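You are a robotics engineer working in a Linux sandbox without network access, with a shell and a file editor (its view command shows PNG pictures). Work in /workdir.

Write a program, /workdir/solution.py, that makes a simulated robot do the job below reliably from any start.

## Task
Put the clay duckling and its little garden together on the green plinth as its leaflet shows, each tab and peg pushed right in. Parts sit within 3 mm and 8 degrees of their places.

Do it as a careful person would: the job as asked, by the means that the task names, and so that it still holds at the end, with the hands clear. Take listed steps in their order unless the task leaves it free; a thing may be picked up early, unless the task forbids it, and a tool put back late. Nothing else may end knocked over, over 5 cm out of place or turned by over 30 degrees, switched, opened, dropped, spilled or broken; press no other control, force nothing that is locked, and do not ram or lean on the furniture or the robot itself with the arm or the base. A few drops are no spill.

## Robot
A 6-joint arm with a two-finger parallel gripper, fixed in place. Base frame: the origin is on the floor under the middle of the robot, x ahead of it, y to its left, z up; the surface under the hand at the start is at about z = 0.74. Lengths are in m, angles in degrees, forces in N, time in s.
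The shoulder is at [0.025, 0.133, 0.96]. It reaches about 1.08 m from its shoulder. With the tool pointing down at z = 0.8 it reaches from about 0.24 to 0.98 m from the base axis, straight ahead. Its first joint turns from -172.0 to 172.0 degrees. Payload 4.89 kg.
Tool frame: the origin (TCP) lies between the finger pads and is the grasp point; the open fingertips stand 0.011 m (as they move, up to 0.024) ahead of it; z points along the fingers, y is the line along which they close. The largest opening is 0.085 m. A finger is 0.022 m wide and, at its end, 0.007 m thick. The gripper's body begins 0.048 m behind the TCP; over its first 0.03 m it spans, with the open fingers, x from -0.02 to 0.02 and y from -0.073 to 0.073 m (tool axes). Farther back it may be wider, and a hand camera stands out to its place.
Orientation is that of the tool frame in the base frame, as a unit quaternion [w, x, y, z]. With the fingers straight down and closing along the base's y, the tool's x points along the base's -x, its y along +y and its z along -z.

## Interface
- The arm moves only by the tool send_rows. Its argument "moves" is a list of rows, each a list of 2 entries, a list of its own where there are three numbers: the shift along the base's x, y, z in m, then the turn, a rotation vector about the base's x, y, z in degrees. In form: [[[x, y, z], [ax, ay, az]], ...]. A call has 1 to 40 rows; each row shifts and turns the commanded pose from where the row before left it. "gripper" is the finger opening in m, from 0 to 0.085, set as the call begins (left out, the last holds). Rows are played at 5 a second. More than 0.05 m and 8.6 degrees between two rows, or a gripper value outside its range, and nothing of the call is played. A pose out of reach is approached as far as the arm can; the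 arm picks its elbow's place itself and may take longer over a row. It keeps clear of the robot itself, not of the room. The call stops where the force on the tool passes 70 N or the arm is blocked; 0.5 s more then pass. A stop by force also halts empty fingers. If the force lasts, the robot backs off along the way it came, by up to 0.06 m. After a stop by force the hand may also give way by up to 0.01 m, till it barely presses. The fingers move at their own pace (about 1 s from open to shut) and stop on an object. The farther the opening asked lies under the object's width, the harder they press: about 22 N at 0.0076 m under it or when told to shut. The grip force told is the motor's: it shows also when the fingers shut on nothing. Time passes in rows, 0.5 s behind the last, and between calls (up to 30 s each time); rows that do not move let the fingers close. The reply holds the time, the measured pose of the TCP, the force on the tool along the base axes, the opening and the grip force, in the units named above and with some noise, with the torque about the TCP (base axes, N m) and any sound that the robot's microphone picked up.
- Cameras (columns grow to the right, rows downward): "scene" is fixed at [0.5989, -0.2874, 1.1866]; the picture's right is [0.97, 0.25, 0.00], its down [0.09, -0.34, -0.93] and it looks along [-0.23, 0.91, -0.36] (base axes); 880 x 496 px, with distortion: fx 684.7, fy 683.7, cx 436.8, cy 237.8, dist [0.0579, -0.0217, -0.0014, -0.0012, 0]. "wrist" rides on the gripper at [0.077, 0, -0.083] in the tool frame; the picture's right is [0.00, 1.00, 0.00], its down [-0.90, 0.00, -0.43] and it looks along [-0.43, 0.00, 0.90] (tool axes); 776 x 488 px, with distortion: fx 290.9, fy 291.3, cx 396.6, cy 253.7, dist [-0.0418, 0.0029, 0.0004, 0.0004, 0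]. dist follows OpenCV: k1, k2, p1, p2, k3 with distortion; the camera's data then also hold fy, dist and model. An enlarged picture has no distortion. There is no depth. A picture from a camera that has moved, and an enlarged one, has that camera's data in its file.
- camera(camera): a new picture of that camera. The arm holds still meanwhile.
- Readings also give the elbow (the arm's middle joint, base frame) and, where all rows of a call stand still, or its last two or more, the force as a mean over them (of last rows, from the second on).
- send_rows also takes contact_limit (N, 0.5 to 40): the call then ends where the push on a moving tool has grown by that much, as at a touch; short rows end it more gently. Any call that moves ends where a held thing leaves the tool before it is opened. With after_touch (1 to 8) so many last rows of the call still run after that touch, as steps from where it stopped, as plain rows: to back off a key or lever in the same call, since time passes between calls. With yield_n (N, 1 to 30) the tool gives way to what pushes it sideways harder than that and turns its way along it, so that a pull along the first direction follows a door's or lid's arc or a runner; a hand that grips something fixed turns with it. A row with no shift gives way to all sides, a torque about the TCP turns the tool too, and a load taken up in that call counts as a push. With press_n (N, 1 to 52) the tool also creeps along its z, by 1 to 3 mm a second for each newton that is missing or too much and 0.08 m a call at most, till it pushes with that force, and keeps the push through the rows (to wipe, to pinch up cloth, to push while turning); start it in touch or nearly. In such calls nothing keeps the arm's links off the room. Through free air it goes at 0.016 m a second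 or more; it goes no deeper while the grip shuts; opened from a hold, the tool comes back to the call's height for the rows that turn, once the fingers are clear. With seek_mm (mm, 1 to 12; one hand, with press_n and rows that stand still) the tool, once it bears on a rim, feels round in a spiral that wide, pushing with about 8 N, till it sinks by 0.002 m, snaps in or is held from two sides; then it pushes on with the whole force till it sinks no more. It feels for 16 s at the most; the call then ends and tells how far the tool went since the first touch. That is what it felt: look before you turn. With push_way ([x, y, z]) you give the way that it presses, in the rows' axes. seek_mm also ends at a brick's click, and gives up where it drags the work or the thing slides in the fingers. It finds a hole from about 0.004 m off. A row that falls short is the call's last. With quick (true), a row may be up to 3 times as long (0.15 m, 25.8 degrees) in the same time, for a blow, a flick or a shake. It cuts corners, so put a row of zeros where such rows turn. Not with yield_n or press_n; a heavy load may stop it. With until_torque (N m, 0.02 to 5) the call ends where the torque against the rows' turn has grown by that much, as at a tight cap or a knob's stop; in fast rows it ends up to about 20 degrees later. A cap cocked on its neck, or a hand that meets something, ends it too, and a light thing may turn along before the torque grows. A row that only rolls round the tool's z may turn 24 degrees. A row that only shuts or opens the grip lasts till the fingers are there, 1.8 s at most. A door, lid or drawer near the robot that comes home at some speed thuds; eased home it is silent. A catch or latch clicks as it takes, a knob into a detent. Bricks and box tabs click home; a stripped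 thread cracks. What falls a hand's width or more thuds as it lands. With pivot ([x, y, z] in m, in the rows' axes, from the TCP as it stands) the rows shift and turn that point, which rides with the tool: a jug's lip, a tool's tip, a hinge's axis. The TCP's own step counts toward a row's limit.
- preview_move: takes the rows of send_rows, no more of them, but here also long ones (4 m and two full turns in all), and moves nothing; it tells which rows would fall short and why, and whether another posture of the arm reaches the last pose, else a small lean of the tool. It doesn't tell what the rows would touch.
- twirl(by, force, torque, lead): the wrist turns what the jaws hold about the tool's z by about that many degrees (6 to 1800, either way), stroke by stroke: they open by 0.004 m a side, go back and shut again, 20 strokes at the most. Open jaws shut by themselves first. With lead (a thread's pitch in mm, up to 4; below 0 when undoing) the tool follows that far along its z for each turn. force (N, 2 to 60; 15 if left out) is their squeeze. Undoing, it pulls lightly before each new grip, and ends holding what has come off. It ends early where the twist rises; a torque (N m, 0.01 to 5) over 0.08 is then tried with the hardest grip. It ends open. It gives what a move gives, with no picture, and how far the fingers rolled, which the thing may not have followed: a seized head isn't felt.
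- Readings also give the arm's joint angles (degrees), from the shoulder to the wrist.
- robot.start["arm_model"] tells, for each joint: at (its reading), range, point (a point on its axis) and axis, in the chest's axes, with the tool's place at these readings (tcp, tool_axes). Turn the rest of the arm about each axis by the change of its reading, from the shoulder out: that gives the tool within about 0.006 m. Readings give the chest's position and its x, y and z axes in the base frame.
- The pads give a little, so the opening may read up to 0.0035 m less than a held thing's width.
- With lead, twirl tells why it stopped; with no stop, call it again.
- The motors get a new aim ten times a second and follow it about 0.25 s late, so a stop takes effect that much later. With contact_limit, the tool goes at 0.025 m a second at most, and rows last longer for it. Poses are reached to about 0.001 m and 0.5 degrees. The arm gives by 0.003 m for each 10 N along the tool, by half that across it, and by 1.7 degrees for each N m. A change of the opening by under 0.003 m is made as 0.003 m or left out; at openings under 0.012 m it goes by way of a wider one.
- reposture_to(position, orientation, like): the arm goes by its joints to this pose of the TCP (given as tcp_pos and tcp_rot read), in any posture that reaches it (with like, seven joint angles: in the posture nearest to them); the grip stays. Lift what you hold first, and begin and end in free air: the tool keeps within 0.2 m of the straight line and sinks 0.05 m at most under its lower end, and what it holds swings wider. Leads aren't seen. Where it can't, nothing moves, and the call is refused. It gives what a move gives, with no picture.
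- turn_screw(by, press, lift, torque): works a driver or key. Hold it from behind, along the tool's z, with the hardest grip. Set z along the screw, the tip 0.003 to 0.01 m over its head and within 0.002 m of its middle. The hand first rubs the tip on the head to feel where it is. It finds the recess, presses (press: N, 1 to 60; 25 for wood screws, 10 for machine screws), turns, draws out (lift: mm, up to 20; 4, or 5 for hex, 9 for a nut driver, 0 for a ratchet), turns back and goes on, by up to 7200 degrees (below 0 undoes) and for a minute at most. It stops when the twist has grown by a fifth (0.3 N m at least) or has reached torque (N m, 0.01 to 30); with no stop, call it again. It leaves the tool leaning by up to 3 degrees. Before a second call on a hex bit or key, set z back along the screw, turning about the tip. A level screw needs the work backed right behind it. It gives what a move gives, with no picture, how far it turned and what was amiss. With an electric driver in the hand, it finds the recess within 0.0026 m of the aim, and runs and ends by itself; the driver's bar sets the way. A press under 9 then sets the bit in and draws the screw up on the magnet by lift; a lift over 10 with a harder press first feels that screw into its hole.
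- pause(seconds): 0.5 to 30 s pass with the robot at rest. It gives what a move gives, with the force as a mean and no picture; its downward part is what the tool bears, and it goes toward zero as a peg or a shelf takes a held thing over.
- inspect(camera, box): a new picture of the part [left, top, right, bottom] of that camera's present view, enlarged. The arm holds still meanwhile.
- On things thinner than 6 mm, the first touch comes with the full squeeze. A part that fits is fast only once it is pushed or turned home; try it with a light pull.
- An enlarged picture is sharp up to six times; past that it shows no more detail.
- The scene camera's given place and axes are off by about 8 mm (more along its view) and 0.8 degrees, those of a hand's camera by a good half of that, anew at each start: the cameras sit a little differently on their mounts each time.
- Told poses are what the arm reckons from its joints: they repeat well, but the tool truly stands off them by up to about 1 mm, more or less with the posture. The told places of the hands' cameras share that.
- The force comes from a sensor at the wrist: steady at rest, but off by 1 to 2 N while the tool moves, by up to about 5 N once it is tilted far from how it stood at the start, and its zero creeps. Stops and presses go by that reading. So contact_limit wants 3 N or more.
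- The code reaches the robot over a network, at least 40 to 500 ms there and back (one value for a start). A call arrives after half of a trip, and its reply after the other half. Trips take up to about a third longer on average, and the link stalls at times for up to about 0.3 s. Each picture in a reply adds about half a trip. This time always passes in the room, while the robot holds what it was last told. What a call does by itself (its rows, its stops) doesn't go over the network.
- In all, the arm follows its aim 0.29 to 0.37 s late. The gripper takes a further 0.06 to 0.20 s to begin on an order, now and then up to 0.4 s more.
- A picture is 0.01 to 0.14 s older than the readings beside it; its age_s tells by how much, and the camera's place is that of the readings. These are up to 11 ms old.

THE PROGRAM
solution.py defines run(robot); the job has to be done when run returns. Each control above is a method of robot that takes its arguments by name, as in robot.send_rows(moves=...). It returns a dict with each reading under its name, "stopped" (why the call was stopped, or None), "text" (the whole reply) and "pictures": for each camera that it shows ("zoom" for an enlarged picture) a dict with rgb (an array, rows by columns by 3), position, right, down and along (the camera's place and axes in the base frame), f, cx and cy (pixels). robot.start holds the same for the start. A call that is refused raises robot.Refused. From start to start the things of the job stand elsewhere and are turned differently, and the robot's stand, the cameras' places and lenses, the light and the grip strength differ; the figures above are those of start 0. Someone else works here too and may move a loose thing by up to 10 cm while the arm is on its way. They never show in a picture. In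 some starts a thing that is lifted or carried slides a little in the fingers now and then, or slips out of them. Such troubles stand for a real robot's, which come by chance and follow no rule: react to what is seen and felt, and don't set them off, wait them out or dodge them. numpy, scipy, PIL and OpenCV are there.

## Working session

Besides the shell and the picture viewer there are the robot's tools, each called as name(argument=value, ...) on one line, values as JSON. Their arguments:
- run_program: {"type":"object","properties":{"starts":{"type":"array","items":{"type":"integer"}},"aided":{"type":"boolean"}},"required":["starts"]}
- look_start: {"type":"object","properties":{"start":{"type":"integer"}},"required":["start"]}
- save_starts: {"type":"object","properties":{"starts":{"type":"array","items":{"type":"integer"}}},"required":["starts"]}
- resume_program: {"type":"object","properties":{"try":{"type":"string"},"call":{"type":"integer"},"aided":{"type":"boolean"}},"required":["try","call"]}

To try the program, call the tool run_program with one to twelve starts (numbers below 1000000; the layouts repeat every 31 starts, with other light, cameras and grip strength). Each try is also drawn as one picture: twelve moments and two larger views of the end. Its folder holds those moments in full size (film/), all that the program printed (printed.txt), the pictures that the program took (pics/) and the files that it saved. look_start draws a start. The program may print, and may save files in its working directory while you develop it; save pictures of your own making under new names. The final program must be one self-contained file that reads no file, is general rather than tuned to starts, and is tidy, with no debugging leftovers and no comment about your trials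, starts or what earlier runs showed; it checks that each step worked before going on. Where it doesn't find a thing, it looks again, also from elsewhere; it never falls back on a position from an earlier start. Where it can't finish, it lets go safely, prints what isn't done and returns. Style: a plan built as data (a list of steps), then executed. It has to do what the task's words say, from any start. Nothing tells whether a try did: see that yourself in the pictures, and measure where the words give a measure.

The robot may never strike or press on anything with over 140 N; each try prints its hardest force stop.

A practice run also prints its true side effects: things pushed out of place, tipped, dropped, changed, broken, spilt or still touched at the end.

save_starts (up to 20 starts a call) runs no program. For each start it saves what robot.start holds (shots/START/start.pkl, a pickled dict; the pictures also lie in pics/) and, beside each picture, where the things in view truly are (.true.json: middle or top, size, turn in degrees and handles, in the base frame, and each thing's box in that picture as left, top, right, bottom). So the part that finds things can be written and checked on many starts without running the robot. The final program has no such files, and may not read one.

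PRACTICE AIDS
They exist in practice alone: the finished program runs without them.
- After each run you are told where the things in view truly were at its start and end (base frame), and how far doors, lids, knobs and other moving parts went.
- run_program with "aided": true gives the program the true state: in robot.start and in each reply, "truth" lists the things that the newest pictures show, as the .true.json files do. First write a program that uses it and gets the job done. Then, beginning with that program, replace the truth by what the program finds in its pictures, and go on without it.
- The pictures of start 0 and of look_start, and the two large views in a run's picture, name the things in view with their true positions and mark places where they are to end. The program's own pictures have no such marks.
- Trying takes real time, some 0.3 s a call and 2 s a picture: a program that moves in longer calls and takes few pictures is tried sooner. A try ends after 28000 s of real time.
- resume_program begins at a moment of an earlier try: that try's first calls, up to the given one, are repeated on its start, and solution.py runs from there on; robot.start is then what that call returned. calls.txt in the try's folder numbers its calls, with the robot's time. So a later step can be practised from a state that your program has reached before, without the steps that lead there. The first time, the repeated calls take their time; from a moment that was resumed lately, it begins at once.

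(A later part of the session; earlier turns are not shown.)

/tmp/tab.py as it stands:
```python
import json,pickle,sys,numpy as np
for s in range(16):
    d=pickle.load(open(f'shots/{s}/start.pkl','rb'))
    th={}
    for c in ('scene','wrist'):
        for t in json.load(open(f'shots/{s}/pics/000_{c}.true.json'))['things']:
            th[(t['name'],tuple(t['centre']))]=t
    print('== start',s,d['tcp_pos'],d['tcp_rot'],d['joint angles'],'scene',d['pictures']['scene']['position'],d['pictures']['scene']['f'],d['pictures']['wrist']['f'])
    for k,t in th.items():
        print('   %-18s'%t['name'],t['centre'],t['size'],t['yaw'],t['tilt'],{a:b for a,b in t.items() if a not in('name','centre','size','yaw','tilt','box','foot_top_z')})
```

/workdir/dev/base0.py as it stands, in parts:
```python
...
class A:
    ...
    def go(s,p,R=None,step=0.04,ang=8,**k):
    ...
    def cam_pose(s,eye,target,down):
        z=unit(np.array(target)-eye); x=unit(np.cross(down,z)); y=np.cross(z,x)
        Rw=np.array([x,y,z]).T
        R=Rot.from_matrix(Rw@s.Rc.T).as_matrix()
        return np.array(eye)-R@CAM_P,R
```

run_program(starts=[0], aided=true)

```text
start 0: the program ran to its end; ended at 6 s after 8 calls; force stops 0; side effects: none; picture: runs/004_start0/film.png
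truly, at the start (base frame, m): green plinth middle [0.46, 0.582, 0.802], turned -44.0 degrees; duckling foot middle [0.161, 0.567, 0.748], turned 44.0 degrees; duckling foot middle [0.363, 0.532, 0.748], turned -175.0 degrees; clay toadstool middle [0.495, 0.694, 0.762], turned -17.0 degrees; clay tulip middle [0.455, 0.853, 0.747], turned -157.0 degrees; egg ornament middle [0.435, 0.768, 0.76], turned -144.0 degrees; duckling body middle [0.363, 0.427, 0.763], turned -88.0 degrees; duckling wing middle [0.218, 0.555, 0.746], turned -28.0 degrees; duckling wing middle [0.376, 0.829, 0.746], turned 129.0 degrees; duckling tail middle [0.295, 0.747, 0.746], turned 77.0 degrees; bow collar middle [0.687, 0.46, 0.745], turned 59.0 degrees; duckling head middle [0.529, 0.471, 0.758], turned 77.0 degrees; duckling beak middle [0.587, 0.537, 0.745], turned 45.0 degrees; duckling hat middle [0.591, 0.345, 0.751], turned -173.0 degrees; hat bobble middle [0.569, 0.629, 0.752], turned -154.0 degrees; carousel bunny middle [0.623, 0.237, 0.786], turned -45.0 degrees
truly, at the end (base frame, m): green plinth middle [0.46, 0.582, 0.802], turned -44.0 degrees; duckling foot middle [0.161, 0.567, 0.748], turned 44.0 degrees; duckling foot middle [0.363, 0.532, 0.748], turned -175.0 degrees; clay toadstool middle [0.495, 0.694, 0.762], turned -17.0 degrees; clay tulip middle [0.455, 0.853, 0.747], turned -157.0 degrees; egg ornament middle [0.435, 0.768, 0.76], turned -144.0 degrees; duckling body middle [0.363, 0.427, 0.763], turned -88.0 degrees; duckling wing middle [0.218, 0.555, 0.746], turned -28.0 degrees; duckling wing middle [0.376, 0.829, 0.746], turned 129.0 degrees; duckling tail middle [0.295, 0.747, 0.746], turned 77.0 degrees; bow collar middle [0.687, 0.46,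 0.745], turned 59.0 degrees; duckling head middle [0.529, 0.471, 0.758], turned 77.0 degrees; duckling beak middle [0.587, 0.537, 0.745], turned 45.0 degrees; duckling hat middle [0.591, 0.345, 0.751], turned -173.0 degrees; hat bobble middle [0.569, 0.629, 0.752], turned -154.0 degrees; duckling leaflet middle [0.684, 0.701, 0.873], turned -45.0 degrees
.74, 0.78]}, {'name': 'duckling body', 'centre': [0.363, 0.427, 0.763], 'size': [0.053, 0.053, 0.046], 'yaw': -88.0, 'tilt': 0, 'foot_top_z': [0.74, 0.786]}, {'name': 'duckling wing', 'centre': [0.218, 0.555, 0.746], 'size': [0.023, 0.013, 0.046], 'yaw': -28.0, 'tilt': 83, 'foot_top_z': [0.733, 0.758]}, {'name': 'duckling wing', 'centre': [0.376, 0.829, 0.746], 'size': [0.023, 0.013, 0.046], 'yaw': 129.0, 'tilt': 83, 'foot_top_z': [0.733, 0.758]}, {'name': 'duckling tail', 'centre': [0.295, 0.747, 0.746], 'size': [0.015, 0.015, 0.039], 'yaw': 77.0, 'tilt': 76, 'foot_top_z': [0.734, 0.758]}, {'name': 'bow collar', 'centre': [0.687, 0.46, 0.745], 'size': [0.038, 0.043, 0.01], 'yaw': 59.0, 'tilt': 0, 'foot_top_z': [0.74, 0.75]}, {'name': 'duckling head', 'centre': [0.529, 0.471, 0.758], 'size': [0.043, 0.041, 0.036], 'yaw': 77.0, 'tilt': 0, 'foot_top_z': [0.74, 0.776]}, {'name': 'duckling beak', 'centre': [0.587, 0.537, 0.745], 'size': [0.019, 0.012, 0.031], 'yaw': 45.0, 'tilt': 77, 'foot_top_z': [0.735, 0.755]}, {'name': 'duckling hat', 'centre': [0.591, 0.345, 0.751], 'size': [0.044, 0.044, 0.023], 'yaw': -173.0, 'tilt': 0, 'foot_top_z': [0.74, 0.763]}, {'name': 'hat bobble', 'centre': [0.569, 0.629, 0.752], 'size': [0.017, 0.017, 0.024], 'yaw': -154.0, 'tilt': 0, 'foot_top_z': [0.74, 0.764]}, {'name': 'carousel bunny', 'centre': [0.623, 0.237, 0.786], 'size': [0.037, 0.019, 0.073], 'yaw': -45.0, 'tilt': 0, 'foot_top_z':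 [0.749, 0.822]}]
[0.55367265 0.61367265 0.9917207 ] [[-5.95150875e-01 -7.07106781e-01  3.81831686e-01]
 [-5.95150875e-01  7.07106781e-01  3.81831686e-01]
 [-5.39991548e-01  8.32667268e-17 -8.41670439e-01]]
go [0.5537 0.6137 0.9917] err [-1.1  0.1  0.1] [-0.36 -0.26 -0.06] None [40.9, 30.3, 0.0, 88.0, 150.8, 88.1, -3.6] [] 2.6
t: 2.6
tcp_pos: [0.5526, 0.6138, 0.9918]
tcp_rot: [0.261, -0.368, 0.887, 0.104]
force: [-0.4, 0.0, 0.3]
wrist_torque: [-0.01, -0.04, -0.03]
opening: 0.0853
finger_force: 0.1
joint angles: [40.9, 30.3, 0.0, 88.0, 150.8, 88.1, -3.6]
elbow: [0.2171, 0.146, 1.3269]
joints allow a turn about the tool's z of: [170.0, -170.0]
chest position: [0.0, -0.0, 0.9599]
chest axes: [[1.0, 0.0001, 0.0], [-0.0001, 1.0, 0.0], [0.0, 0.0, 1.0]] dict_keys(['stopped', 'text', 't', 'tcp_pos', 'tcp_rot', 'force', 'wrist_torque', 'opening', 'finger_force', 'joint angles', 'elbow', "joints allow a turn about the tool's z of", 'chest position', 'chest axes', 'truth', 'pictures'])
taken dict_keys(['stopped', 'text', 'taken', 'truth', 'pictures'])
```

```bash
cd /workdir; ls runs/004_start0/pics; cat runs/004_start0/pics/00[12]*.json
```

```text
000_scene.json
000_scene.png
000_wrist.json
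000_wrist.png
002_wrist.json
002_wrist.png
003_zoom.json
003_zoom.png
004_zoom.json
004_zoom.png
005_zoom.json
005_zoom.png
006_zoom.json
006_zoom.png
007_zoom.json
007_zoom.png
009_zoom.json
009_zoom.png
{"position": [0.4756, 0.5358, 1.0204], "right": [-0.7068, 0.7074, -0.0058], "down": [0.368, 0.3746, 0.8511], "along": [0.6042, 0.5993, -0.525], "f": 290.9, "cx": 396.6, "cy": 253.7, "fy": 291.3, "dist": [-0.0418, 0.0029, 0.0004, 0.0004, 0], "model": "radial", "age_s": 0.118}
```

View /workdir/runs/004_start0/pics/001_wrist.png

```text
The path /workdir/runs/004_start0/pics/001_wrist.png does not exist. Please provide a valid path.
```

View /workdir/runs/004_start0/pics/002_wrist.png

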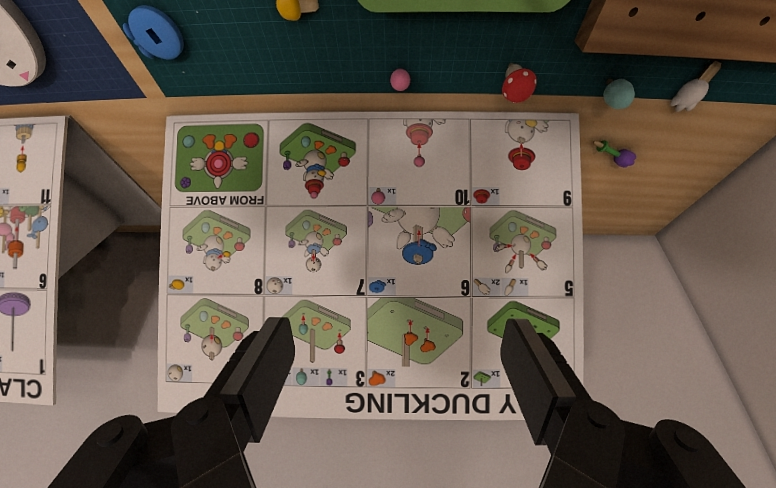

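```bash
cd /workdir; cat dev/base0.py > solution.py; cat >> solution.py <<'E'
import cv2
def run(robot):
    a=A(robot)
    v=np.array([.7071,.7071,0]); u=np.array([.7071,-.7071,0])
    t=np.array([0.66,0.72,0.86])
    eye=t-v*0.26+np.array([0,0,0.16])
    p,R=a.cam_pose(eye,t,[0,0,1])
    l=a.go(p,R)
    i=0
    def z(box):
        nonlocal i
        im=robot.inspect(camera='wrist',box=box)['pictures']['zoom']['rgb']
        cv2.imwrite(f'leaf{i}.png',im[::-1,::-1,::-1]); i+=1
    z([170,118,270,206]); z([266,118,370,206]); z([368,118,574,206]); z([166,206,370,297]); z([366,206,472,297]); z([470,206,576,297])
    p,R=a.cam_pose(eye+[0,0,0.03],t+[0,0,0.12],[0,0,1])
    l=a.go(p,R)
    robot.camera(camera='wrist')
    z([150,170,370,320]); z([360,170,590,320])
E
```

```text
(no output)
```

run_program(starts=[0])

```text
start 0: the program ran to its end; ended at 9 s after 11 calls; force stops 0; side effects: none; picture: runs/005_start0/film.png
truly, at the start (base frame, m): green plinth middle [0.46, 0.582, 0.802], turned -44.0 degrees; duckling foot middle [0.161, 0.567, 0.748], turned 44.0 degrees; duckling foot middle [0.363, 0.532, 0.748], turned -175.0 degrees; clay toadstool middle [0.495, 0.694, 0.762], turned -17.0 degrees; clay tulip middle [0.455, 0.853, 0.747], turned -157.0 degrees; egg ornament middle [0.435, 0.768, 0.76], turned -144.0 degrees; duckling body middle [0.363, 0.427, 0.763], turned -88.0 degrees; duckling wing middle [0.218, 0.555, 0.746], turned -28.0 degrees; duckling wing middle [0.376, 0.829, 0.746], turned 129.0 degrees; duckling tail middle [0.295, 0.747, 0.746], turned 77.0 degrees; bow collar middle [0.687, 0.46, 0.745], turned 59.0 degrees; duckling head middle [0.529, 0.471, 0.758], turned 77.0 degrees; duckling beak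 middle [0.587, 0.537, 0.745], turned 45.0 degrees; duckling hat middle [0.591, 0.345, 0.751], turned -173.0 degrees; hat bobble middle [0.569, 0.629, 0.752], turned -154.0 degrees; carousel bunny middle [0.623, 0.237, 0.786], turned -45.0 degrees
truly, at the end (base frame, m): green plinth middle [0.46, 0.582, 0.802], turned -44.0 degrees; duckling foot middle [0.161, 0.567, 0.748], turned 44.0 degrees; duckling foot middle [0.363, 0.532, 0.748], turned -175.0 degrees; clay toadstool middle [0.495, 0.694, 0.762], turned -17.0 degrees; clay tulip middle [0.455, 0.853, 0.747], turned -157.0 degrees; egg ornament middle [0.435, 0.768, 0.76], turned -144.0 degrees; duckling body middle [0.363, 0.427, 0.763], turned -88.0 degrees; duckling wing middle [0.218, 0.555, 0.746], turned -28.0 degrees; duckling wing middle [0.376, 0.829, 0.746], turned 129.0 degrees; duckling tail middle [0.295, 0.747, 0.746], turned 77.0 degrees; bow collar middle [0.687, 0.46, 0.745], turned 59.0 degrees; duckling head middle [0.529, 0.471, 0.758], turned 77.0 degrees; duckling beak middle [0.587, 0.537, 0.745], turned 45.0 degrees; duckling hat middle [0.591, 0.345, 0.751], turned -173.0 degrees; hat bobble middle [0.569, 0.629, 0.752], turned -154.0 degrees; duckling leaflet middle [0.684, 0.701, 0.873], turned -45.0 degrees
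go [0.5537 0.6137 0.9917] err [-1.1  0.1  0.1] [-0.36 -0.26 -0.06] None [40.9, 30.3, 0.0, 88.0, 150.8, 88.1, -3.6] [] 2.6
go [0.5562 0.6162 1.0541] err [-1.2 -0.3  0.9] [-0.08 -0.06 -0.16] None [40.4, 26.8, 0.0, 94.1, 170.1, 86.7, -3.0] [] 7.2
```

```bash
cd /workdir; ls . runs/005_start0; find . -name 'leaf*'
```

```text
.:
dev
pics
runs
shots
solution.py
start0

runs/005_start0:
calls.txt
film
film.png
leaf0.png
leaf1.png
leaf2.png
leaf3.png
leaf4.png
leaf5.png
leaf6.png
leaf7.png
pics
printed.txt
solution.py
./runs/005_start0/leaf2.png
./runs/005_start0/leaf7.png
./runs/005_start0/leaf1.png
./runs/005_start0/leaf6.png
./runs/005_start0/leaf0.png
./runs/005_start0/leaf4.png
./runs/005_start0/leaf3.png
./runs/005_start0/leaf5.png
```

View /workdir/runs/005_start0/leaf0.png

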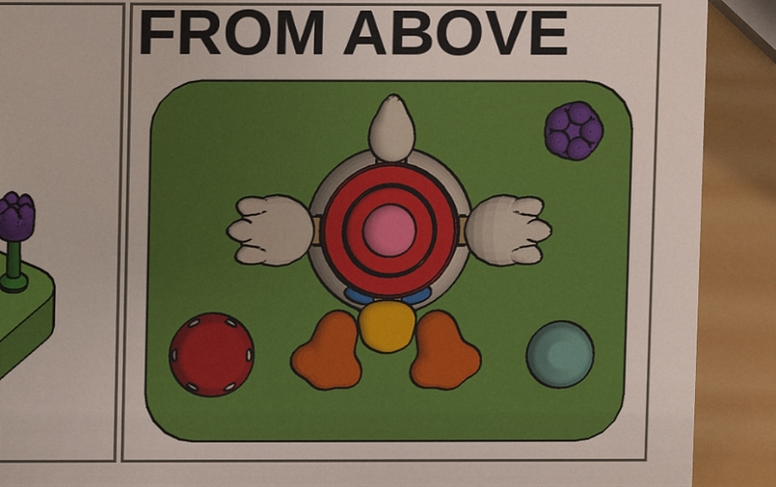

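View /workdir/runs/005_start0/leaf1.png

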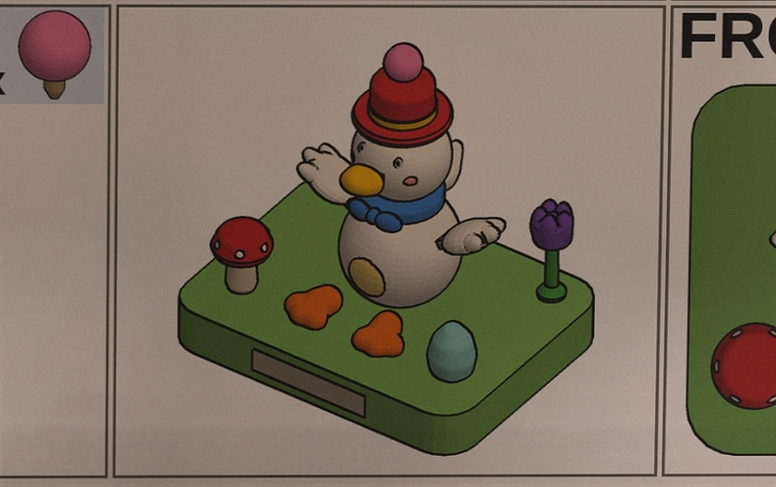

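View /workdir/runs/005_start0/leaf2.png

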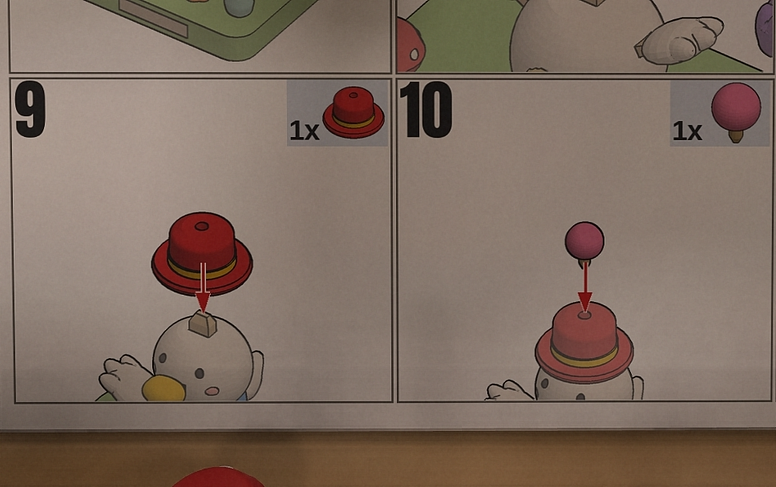

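View /workdir/runs/005_start0/leaf3.png

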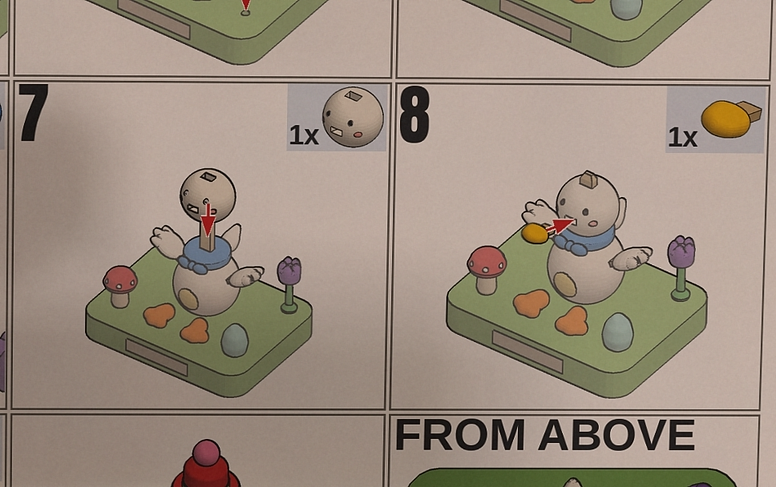

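View /workdir/runs/005_start0/leaf4.png

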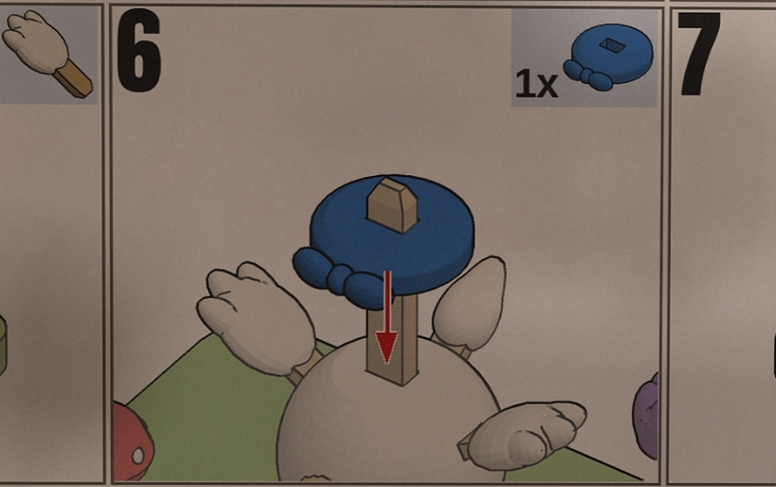

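View /workdir/runs/005_start0/leaf5.png

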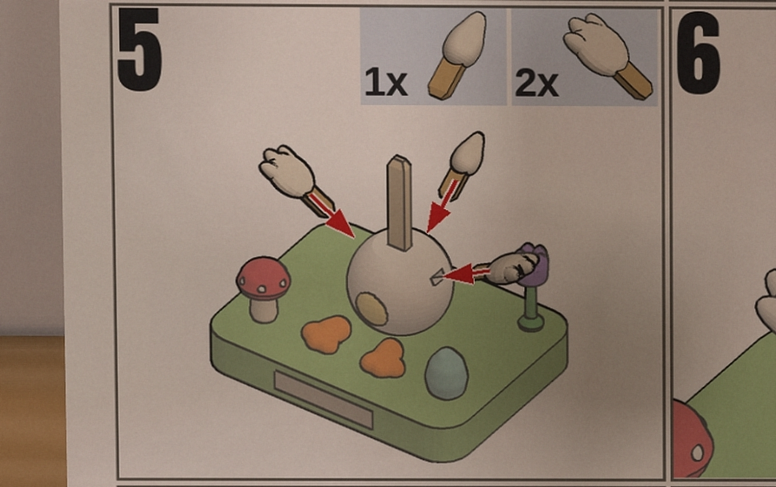

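View /workdir/runs/005_start0/leaf6.png

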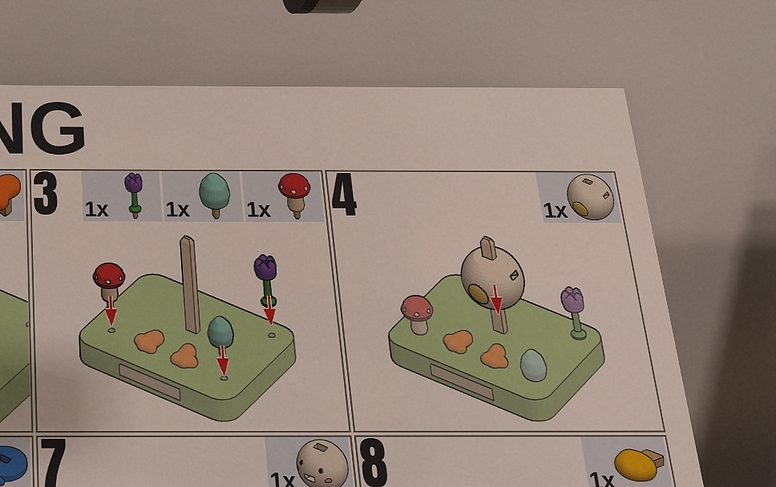

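View /workdir/runs/005_start0/leaf7.png

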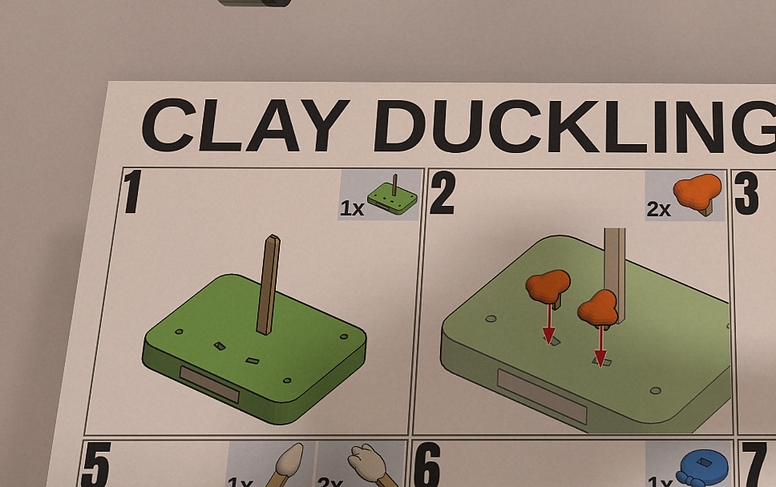

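```bash
cd /workdir; python3 /tmp/tab.py | tail -n +151 | cut -c1-150 | grep -v -E "bunny"; python3 - <<'E'
import pickle,cv2,numpy as np
ims=[]
for s in range(16):
    d=pickle.load(open(f'shots/{s}/start.pkl','rb'))
    im=d['pictures']['scene']['rgb'][:,:,::-1].copy()
    im=cv2.resize(im,(660,372),interpolation=cv2.INTER_AREA)
    cv2.putText(im,str(s),(10,30),0,1,(0,255,255),2)
    ims.append(im)
for k in range(2):
    g=ims[k*8:k*8+8]+[np.zeros_like(ims[0])]
    cv2.imwrite(f'/tmp/m{k}.png',np.vstack([np.hstack(g[i*3:i*3+3]) for i in range(3)]))
E
```

```text
   hat bobble         [0.655, 0.692, 0.752] [0.017, 0.017, 0.024] 132.0 0 {}
== start 9 [0.3288, 0.2913, 1.0815] [-0.001, 0.0, 1.0, -0.001] [27.6, -15.8, 0.0, 112.4, 96.5, 90.1, 27.5] scene [ 0.294  -0.3585  1.0465] 684.7 290.9
   green plinth       [0.454, 0.565, 0.802] [0.154, 0.116, 0.123] -44.0 0 {}
   duckling foot      [0.26, 0.763, 0.748] [0.023, 0.026, 0.024] -51.0 44 {}
   duckling foot      [0.514, 0.672, 0.748] [0.023, 0.026, 0.024] -117.0 44 {}
   clay toadstool     [0.222, 0.804, 0.762] [0.027, 0.027, 0.045] 83.0 1 {}
   clay tulip         [0.469, 0.727, 0.747] [0.018, 0.018, 0.056] -101.0 86 {}
   egg ornament       [0.436, 0.67, 0.751] [0.022, 0.022, 0.04] -116.0 104 {}
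   duckling body      [0.527, 0.359, 0.763] [0.053, 0.053, 0.046] 167.0 0 {}
   duckling wing      [0.5, 0.709, 0.746] [0.023, 0.013, 0.046] -41.0 83 {}
   duckling wing      [0.386, 0.48, 0.747] [0.023, 0.013, 0.046] -174.0 102 {}
   duckling tail      [0.309, 0.364, 0.746] [0.015, 0.015, 0.039] -80.0 76 {}
   bow collar         [0.589, 0.536, 0.745] [0.038, 0.043, 0.01] 134.0 0 {}
   duckling head      [0.621, 0.442, 0.758] [0.043, 0.041, 0.036] -128.0 0 {}
   duckling beak      [0.235, 0.696, 0.745] [0.019, 0.012, 0.031] -146.0 77 {}
   duckling hat       [0.559, 0.62, 0.751] [0.044, 0.044, 0.023] 117.0 0 {}
   hat bobble         [0.385, 0.865, 0.752] [0.017, 0.017, 0.024] -150.0 0 {}
== start 10 [0.0075, 0.3879, 0.9629] [0.0, 0.0, 1.0, 0.0] [77.7, -11.5, 0.0, 127.4, 115.9, 90.0, 77.7] scene [ 0.4989 -0.3809  1.0947] 684.7 290.9
   green plinth       [0.529, 0.531, 0.802] [0.154, 0.116, 0.123] -46.0 0 {}
   duckling foot      [0.395, 0.524, 0.748] [0.023, 0.026, 0.024] 106.0 47 {}
   duckling foot      [0.581, 0.893, 0.748] [0.023, 0.026, 0.024] 110.0 47 {}
   clay toadstool     [0.254, 0.681, 0.762] [0.027, 0.027, 0.045] -112.0 1 {}
   clay tulip         [0.658, 0.484, 0.747] [0.018, 0.018, 0.056] 155.0 86 {}
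   egg ornament       [0.702, 0.617, 0.76] [0.022, 0.022, 0.04] -22.0 0 {}
   duckling body      [0.745, 0.527, 0.763] [0.053, 0.053, 0.046] -37.0 0 {}
   duckling wing      [0.654, 0.579, 0.746] [0.023, 0.013, 0.046] 3.0 83 {}
   duckling wing      [0.603, 0.619, 0.746] [0.023, 0.013, 0.046] 93.0 83 {}
   duckling tail      [0.61, 0.702, 0.746] [0.015, 0.015, 0.039] 86.0 76 {}
   bow collar         [0.647, 0.332, 0.745] [0.038, 0.043, 0.01] -6.0 0 {}
   duckling head      [0.572, 0.29, 0.758] [0.043, 0.041, 0.036] -177.0 0 {}
   duckling beak      [0.337, 0.575, 0.745] [0.019, 0.012, 0.031] -110.0 77 {}
   duckling hat       [0.472, 0.396, 0.751] [0.044, 0.044, 0.023] 107.0 0 {}
   hat bobble         [0.581, 0.771, 0.752] [0.017, 0.017, 0.024] 126.0 0 {}
== start 11 [0.2192, 0.5455, 1.0861] [0.0, 0.0, 1.0, 0.0] [60.1, 8.6, 0.0, 89.0, 97.6, 90.0, 60.1] scene [ 0.4469 -0.2625  1.1273] 684.7 290.9
   green plinth       [0.475, 0.546, 0.802] [0.154, 0.116, 0.123] 46.0 0 {}
   duckling foot      [0.29, 0.575, 0.748] [0.023, 0.026, 0.024] 107.0 47 {}
   duckling foot      [0.419, 0.92, 0.748] [0.023, 0.026, 0.024] 135.0 47 {}
   clay toadstool     [0.232, 0.823, 0.762] [0.027, 0.027, 0.045] 161.0 1 {}
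   clay tulip         [0.481, 0.693, 0.747] [0.018, 0.018, 0.056] 129.0 86 {}
   egg ornament       [0.359, 0.491, 0.76] [0.022, 0.022, 0.04] -11.0 0 {}
   duckling body      [0.662, 0.413, 0.763] [0.053, 0.053, 0.046] 28.0 0 {}
   duckling wing      [0.196, 0.625, 0.747] [0.023, 0.013, 0.046] -159.0 102 {}
   duckling wing      [0.561, 0.716, 0.746] [0.023, 0.013, 0.046] -43.0 83 {}
   duckling tail      [0.166, 0.746, 0.747] [0.015, 0.015, 0.039] 146.0 84 {}
   bow collar         [0.675, 0.531, 0.745] [0.038, 0.043, 0.01] -65.0 0 {}
   duckling head      [0.628, 0.583, 0.758] [0.043, 0.041, 0.036] 134.0 0 {}
   duckling beak      [0.578, 0.637, 0.745] [0.019, 0.012, 0.031] -15.0 77 {}
   duckling hat       [0.458, 0.344, 0.751] [0.044, 0.044, 0.023] -17.0 0 {}
   hat bobble         [0.298, 0.893, 0.752] [0.017, 0.017, 0.024] 116.0 0 {}
   slotted drying block [0.298, 0.709, 0.75] [0.18, 0.116, 0.02] -45.0 0 {}
== start 12 [0.2218, 0.4185, 1.0025] [0.001, 0.001, 1.0, 0.0] [51.5, -5.2, 0.0, 115.9, 110.8, 90.0, 51.6] scene [ 0.7415 -0.1703  1.0862] 684.7 290.9
   green plinth       [0.472, 0.559, 0.802] [0.154, 0.116, 0.123] 117.0 0 {}
   duckling foot      [0.29, 0.908, 0.748] [0.023, 0.026, 0.024] 156.0 47 {}
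   duckling foot      [0.283, 0.5, 0.748] [0.023, 0.026, 0.024] 108.0 44 {}
   clay toadstool     [0.559, 0.758, 0.762] [0.027, 0.027, 0.045] 88.0 1 {}
   clay tulip         [0.143, 0.732, 0.747] [0.018, 0.018, 0.056] -109.0 86 {}
   egg ornament       [0.513, 0.706, 0.76] [0.022, 0.022, 0.04] 39.0 0 {}
   duckling body      [0.728, 0.461, 0.763] [0.053, 0.053, 0.046] -120.0 0 {}
   duckling wing      [0.331, 0.867, 0.747] [0.023, 0.013, 0.046] 63.0 103 {}
   duckling wing      [0.565, 0.654, 0.746] [0.023, 0.013, 0.046] -61.0 83 {}
   duckling tail      [0.238, 0.842, 0.746] [0.015, 0.015, 0.039] 9.0 76 {}
   bow collar         [0.602, 0.398, 0.745] [0.038, 0.043, 0.01] 119.0 0 {}
   duckling head      [0.63, 0.695, 0.758] [0.043, 0.041, 0.036] -34.0 0 {}
   duckling beak      [0.651, 0.601, 0.745] [0.019, 0.012, 0.031] -84.0 77 {}
   duckling hat       [0.457, 0.369, 0.751] [0.044, 0.044, 0.023] 58.0 0 {}
   hat bobble         [0.397, 0.933, 0.752] [0.017, 0.017, 0.024] -110.0 0 {}
   slotted drying block [0.334, 0.744, 0.75] [0.18, 0.116, 0.02] -45.0 0 {}
== start 13 [0.1778, -0.5088, 1.0221] [0.0, 0.002, 1.0, 0.0] [-91.8, 4.3, 0.0, 103.5, 107.8, 90.0, -91.7] scene [-0.3274 -0.4168  1.1465] 684.7 290.9
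   green plinth       [0.455, -0.376, 0.802] [0.154, 0.116, 0.123] 86.0 0 {}
   duckling foot      [0.725, -0.335, 0.749] [0.023, 0.026, 0.024] -149.0 95 {}
   duckling foot      [0.513, -0.191, 0.748] [0.023, 0.026, 0.024] 66.0 47 {}
   clay toadstool     [0.907, -0.388, 0.762] [0.027, 0.027, 0.045] 135.0 1 {}
   clay tulip         [0.697, -0.478, 0.747] [0.018, 0.018, 0.056] -149.0 86 {}
   egg ornament       [0.588, -0.432, 0.76] [0.022, 0.022, 0.04] 45.0 0 {}
   duckling body      [0.509, -0.529, 0.763] [0.053, 0.053, 0.046] 14.0 0 {}
   duckling wing      [0.659, -0.127, 0.747] [0.023, 0.013, 0.046] -96.0 102 {}
   duckling wing      [0.798, -0.236, 0.746] [0.023, 0.013, 0.046] -14.0 83 {}
   duckling tail      [0.568, -0.195, 0.746] [0.015, 0.015, 0.039] 64.0 76 {}
   bow collar         [0.473, -0.672, 0.745] [0.038, 0.043, 0.01] 5.0 0 {}
   duckling head      [0.624, -0.487, 0.758] [0.043, 0.041, 0.036] 105.0 0 {}
   duckling beak      [0.758, -0.156, 0.745] [0.019, 0.012, 0.031] 61.0 77 {}
   duckling hat       [0.353, -0.571, 0.751] [0.044, 0.044, 0.023] 57.0 0 {}
   hat bobble         [0.601, -0.607, 0.752] [0.017, 0.017, 0.024] -38.0 0 {}
== start 14 [0.362, 0.332, 0.9859] [0.0, 0.0, 1.0, 0.0] [30.3, -4.2, 0.0, 117.7, 113.4, 90.0, 30.3] scene [ 0.9089 -0.2705  1.1023] 684.7 290.9
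   green plinth       [0.545, 0.446, 0.802] [0.154, 0.116, 0.123] -49.0 0 {}
   duckling foot      [0.352, 0.488, 0.748] [0.023, 0.026, 0.024] -3.0 44 {}
   duckling foot      [0.463, 0.375, 0.748] [0.023, 0.026, 0.024] -118.0 47 {}
   clay toadstool     [0.196, 0.724, 0.762] [0.027, 0.027, 0.045] -94.0 1 {}
   clay tulip         [0.504, 0.608, 0.747] [0.018, 0.018, 0.056] -155.0 86 {}
   egg ornament       [0.368, 0.445, 0.76] [0.022, 0.022, 0.04] 54.0 0 {}
   duckling body      [0.349, 0.262, 0.763] [0.053, 0.053, 0.046] 38.0 0 {}
   duckling wing      [0.233, 0.361, 0.746] [0.023, 0.013, 0.046] -60.0 83 {}
   duckling wing      [0.258, 0.809, 0.746] [0.023, 0.013, 0.046] -57.0 83 {}
   duckling tail      [0.424, 0.797, 0.746] [0.015, 0.015, 0.039] -68.0 76 {}
   bow collar         [0.353, 0.365, 0.745] [0.038, 0.043, 0.01] -27.0 0 {}
   duckling head      [0.618, 0.3, 0.758] [0.043, 0.041, 0.036] 168.0 0 {}
   duckling beak      [0.461, 0.533, 0.745] [0.019, 0.012, 0.031] -165.0 77 {}
   duckling hat       [0.748, 0.409, 0.751] [0.044, 0.044, 0.023] -120.0 0 {}
   hat bobble         [0.142, 0.688, 0.752] [0.017, 0.017, 0.024] -153.0 0 {}
== start 15 [0.0253, 0.4736, 1.0022] [0.0, 0.0, 1.0, 0.0] [77.8, -1.4, 0.0, 112.4, 111.0, 90.0, 77.9] scene [ 0.8019 -0.2725  1.1317] 684.7 290.9
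   green plinth       [0.585, 0.604, 0.802] [0.154, 0.116, 0.123] -42.0 0 {}
   duckling foot      [0.243, 0.686, 0.748] [0.023, 0.026, 0.024] -9.0 77 {}
   duckling foot      [0.446, 0.529, 0.748] [0.023, 0.026, 0.024] -63.0 44 {}
   clay toadstool     [0.453, 0.942, 0.762] [0.027, 0.027, 0.045] 10.0 1 {}
   clay tulip         [0.338, 0.506, 0.747] [0.018, 0.018, 0.056] -178.0 86 {}
   egg ornament       [0.471, 0.883, 0.76] [0.022, 0.022, 0.04] 87.0 0 {}
   duckling body      [0.694, 0.402, 0.763] [0.053, 0.053, 0.046] 1.0 0 {}
   duckling wing      [0.493, 0.495, 0.747] [0.023, 0.013, 0.046] -72.0 102 {}
   duckling wing      [0.518, 0.527, 0.746] [0.023, 0.013, 0.046] -32.0 82 {}
   duckling tail      [0.682, 0.673, 0.747] [0.015, 0.015, 0.039] -65.0 82 {}
   bow collar         [0.785, 0.448, 0.745] [0.038, 0.043, 0.01] 67.0 0 {}
   duckling head      [0.484, 0.404, 0.758] [0.043, 0.041, 0.036] -129.0 0 {}
   duckling beak      [0.71, 0.522, 0.745] [0.019, 0.012, 0.031] -159.0 77 {}
   duckling hat       [0.564, 0.475, 0.751] [0.044, 0.044, 0.023] 132.0 0 {}
   hat bobble         [0.755, 0.571, 0.752] [0.017, 0.017, 0.024] 117.0 0 {}
```

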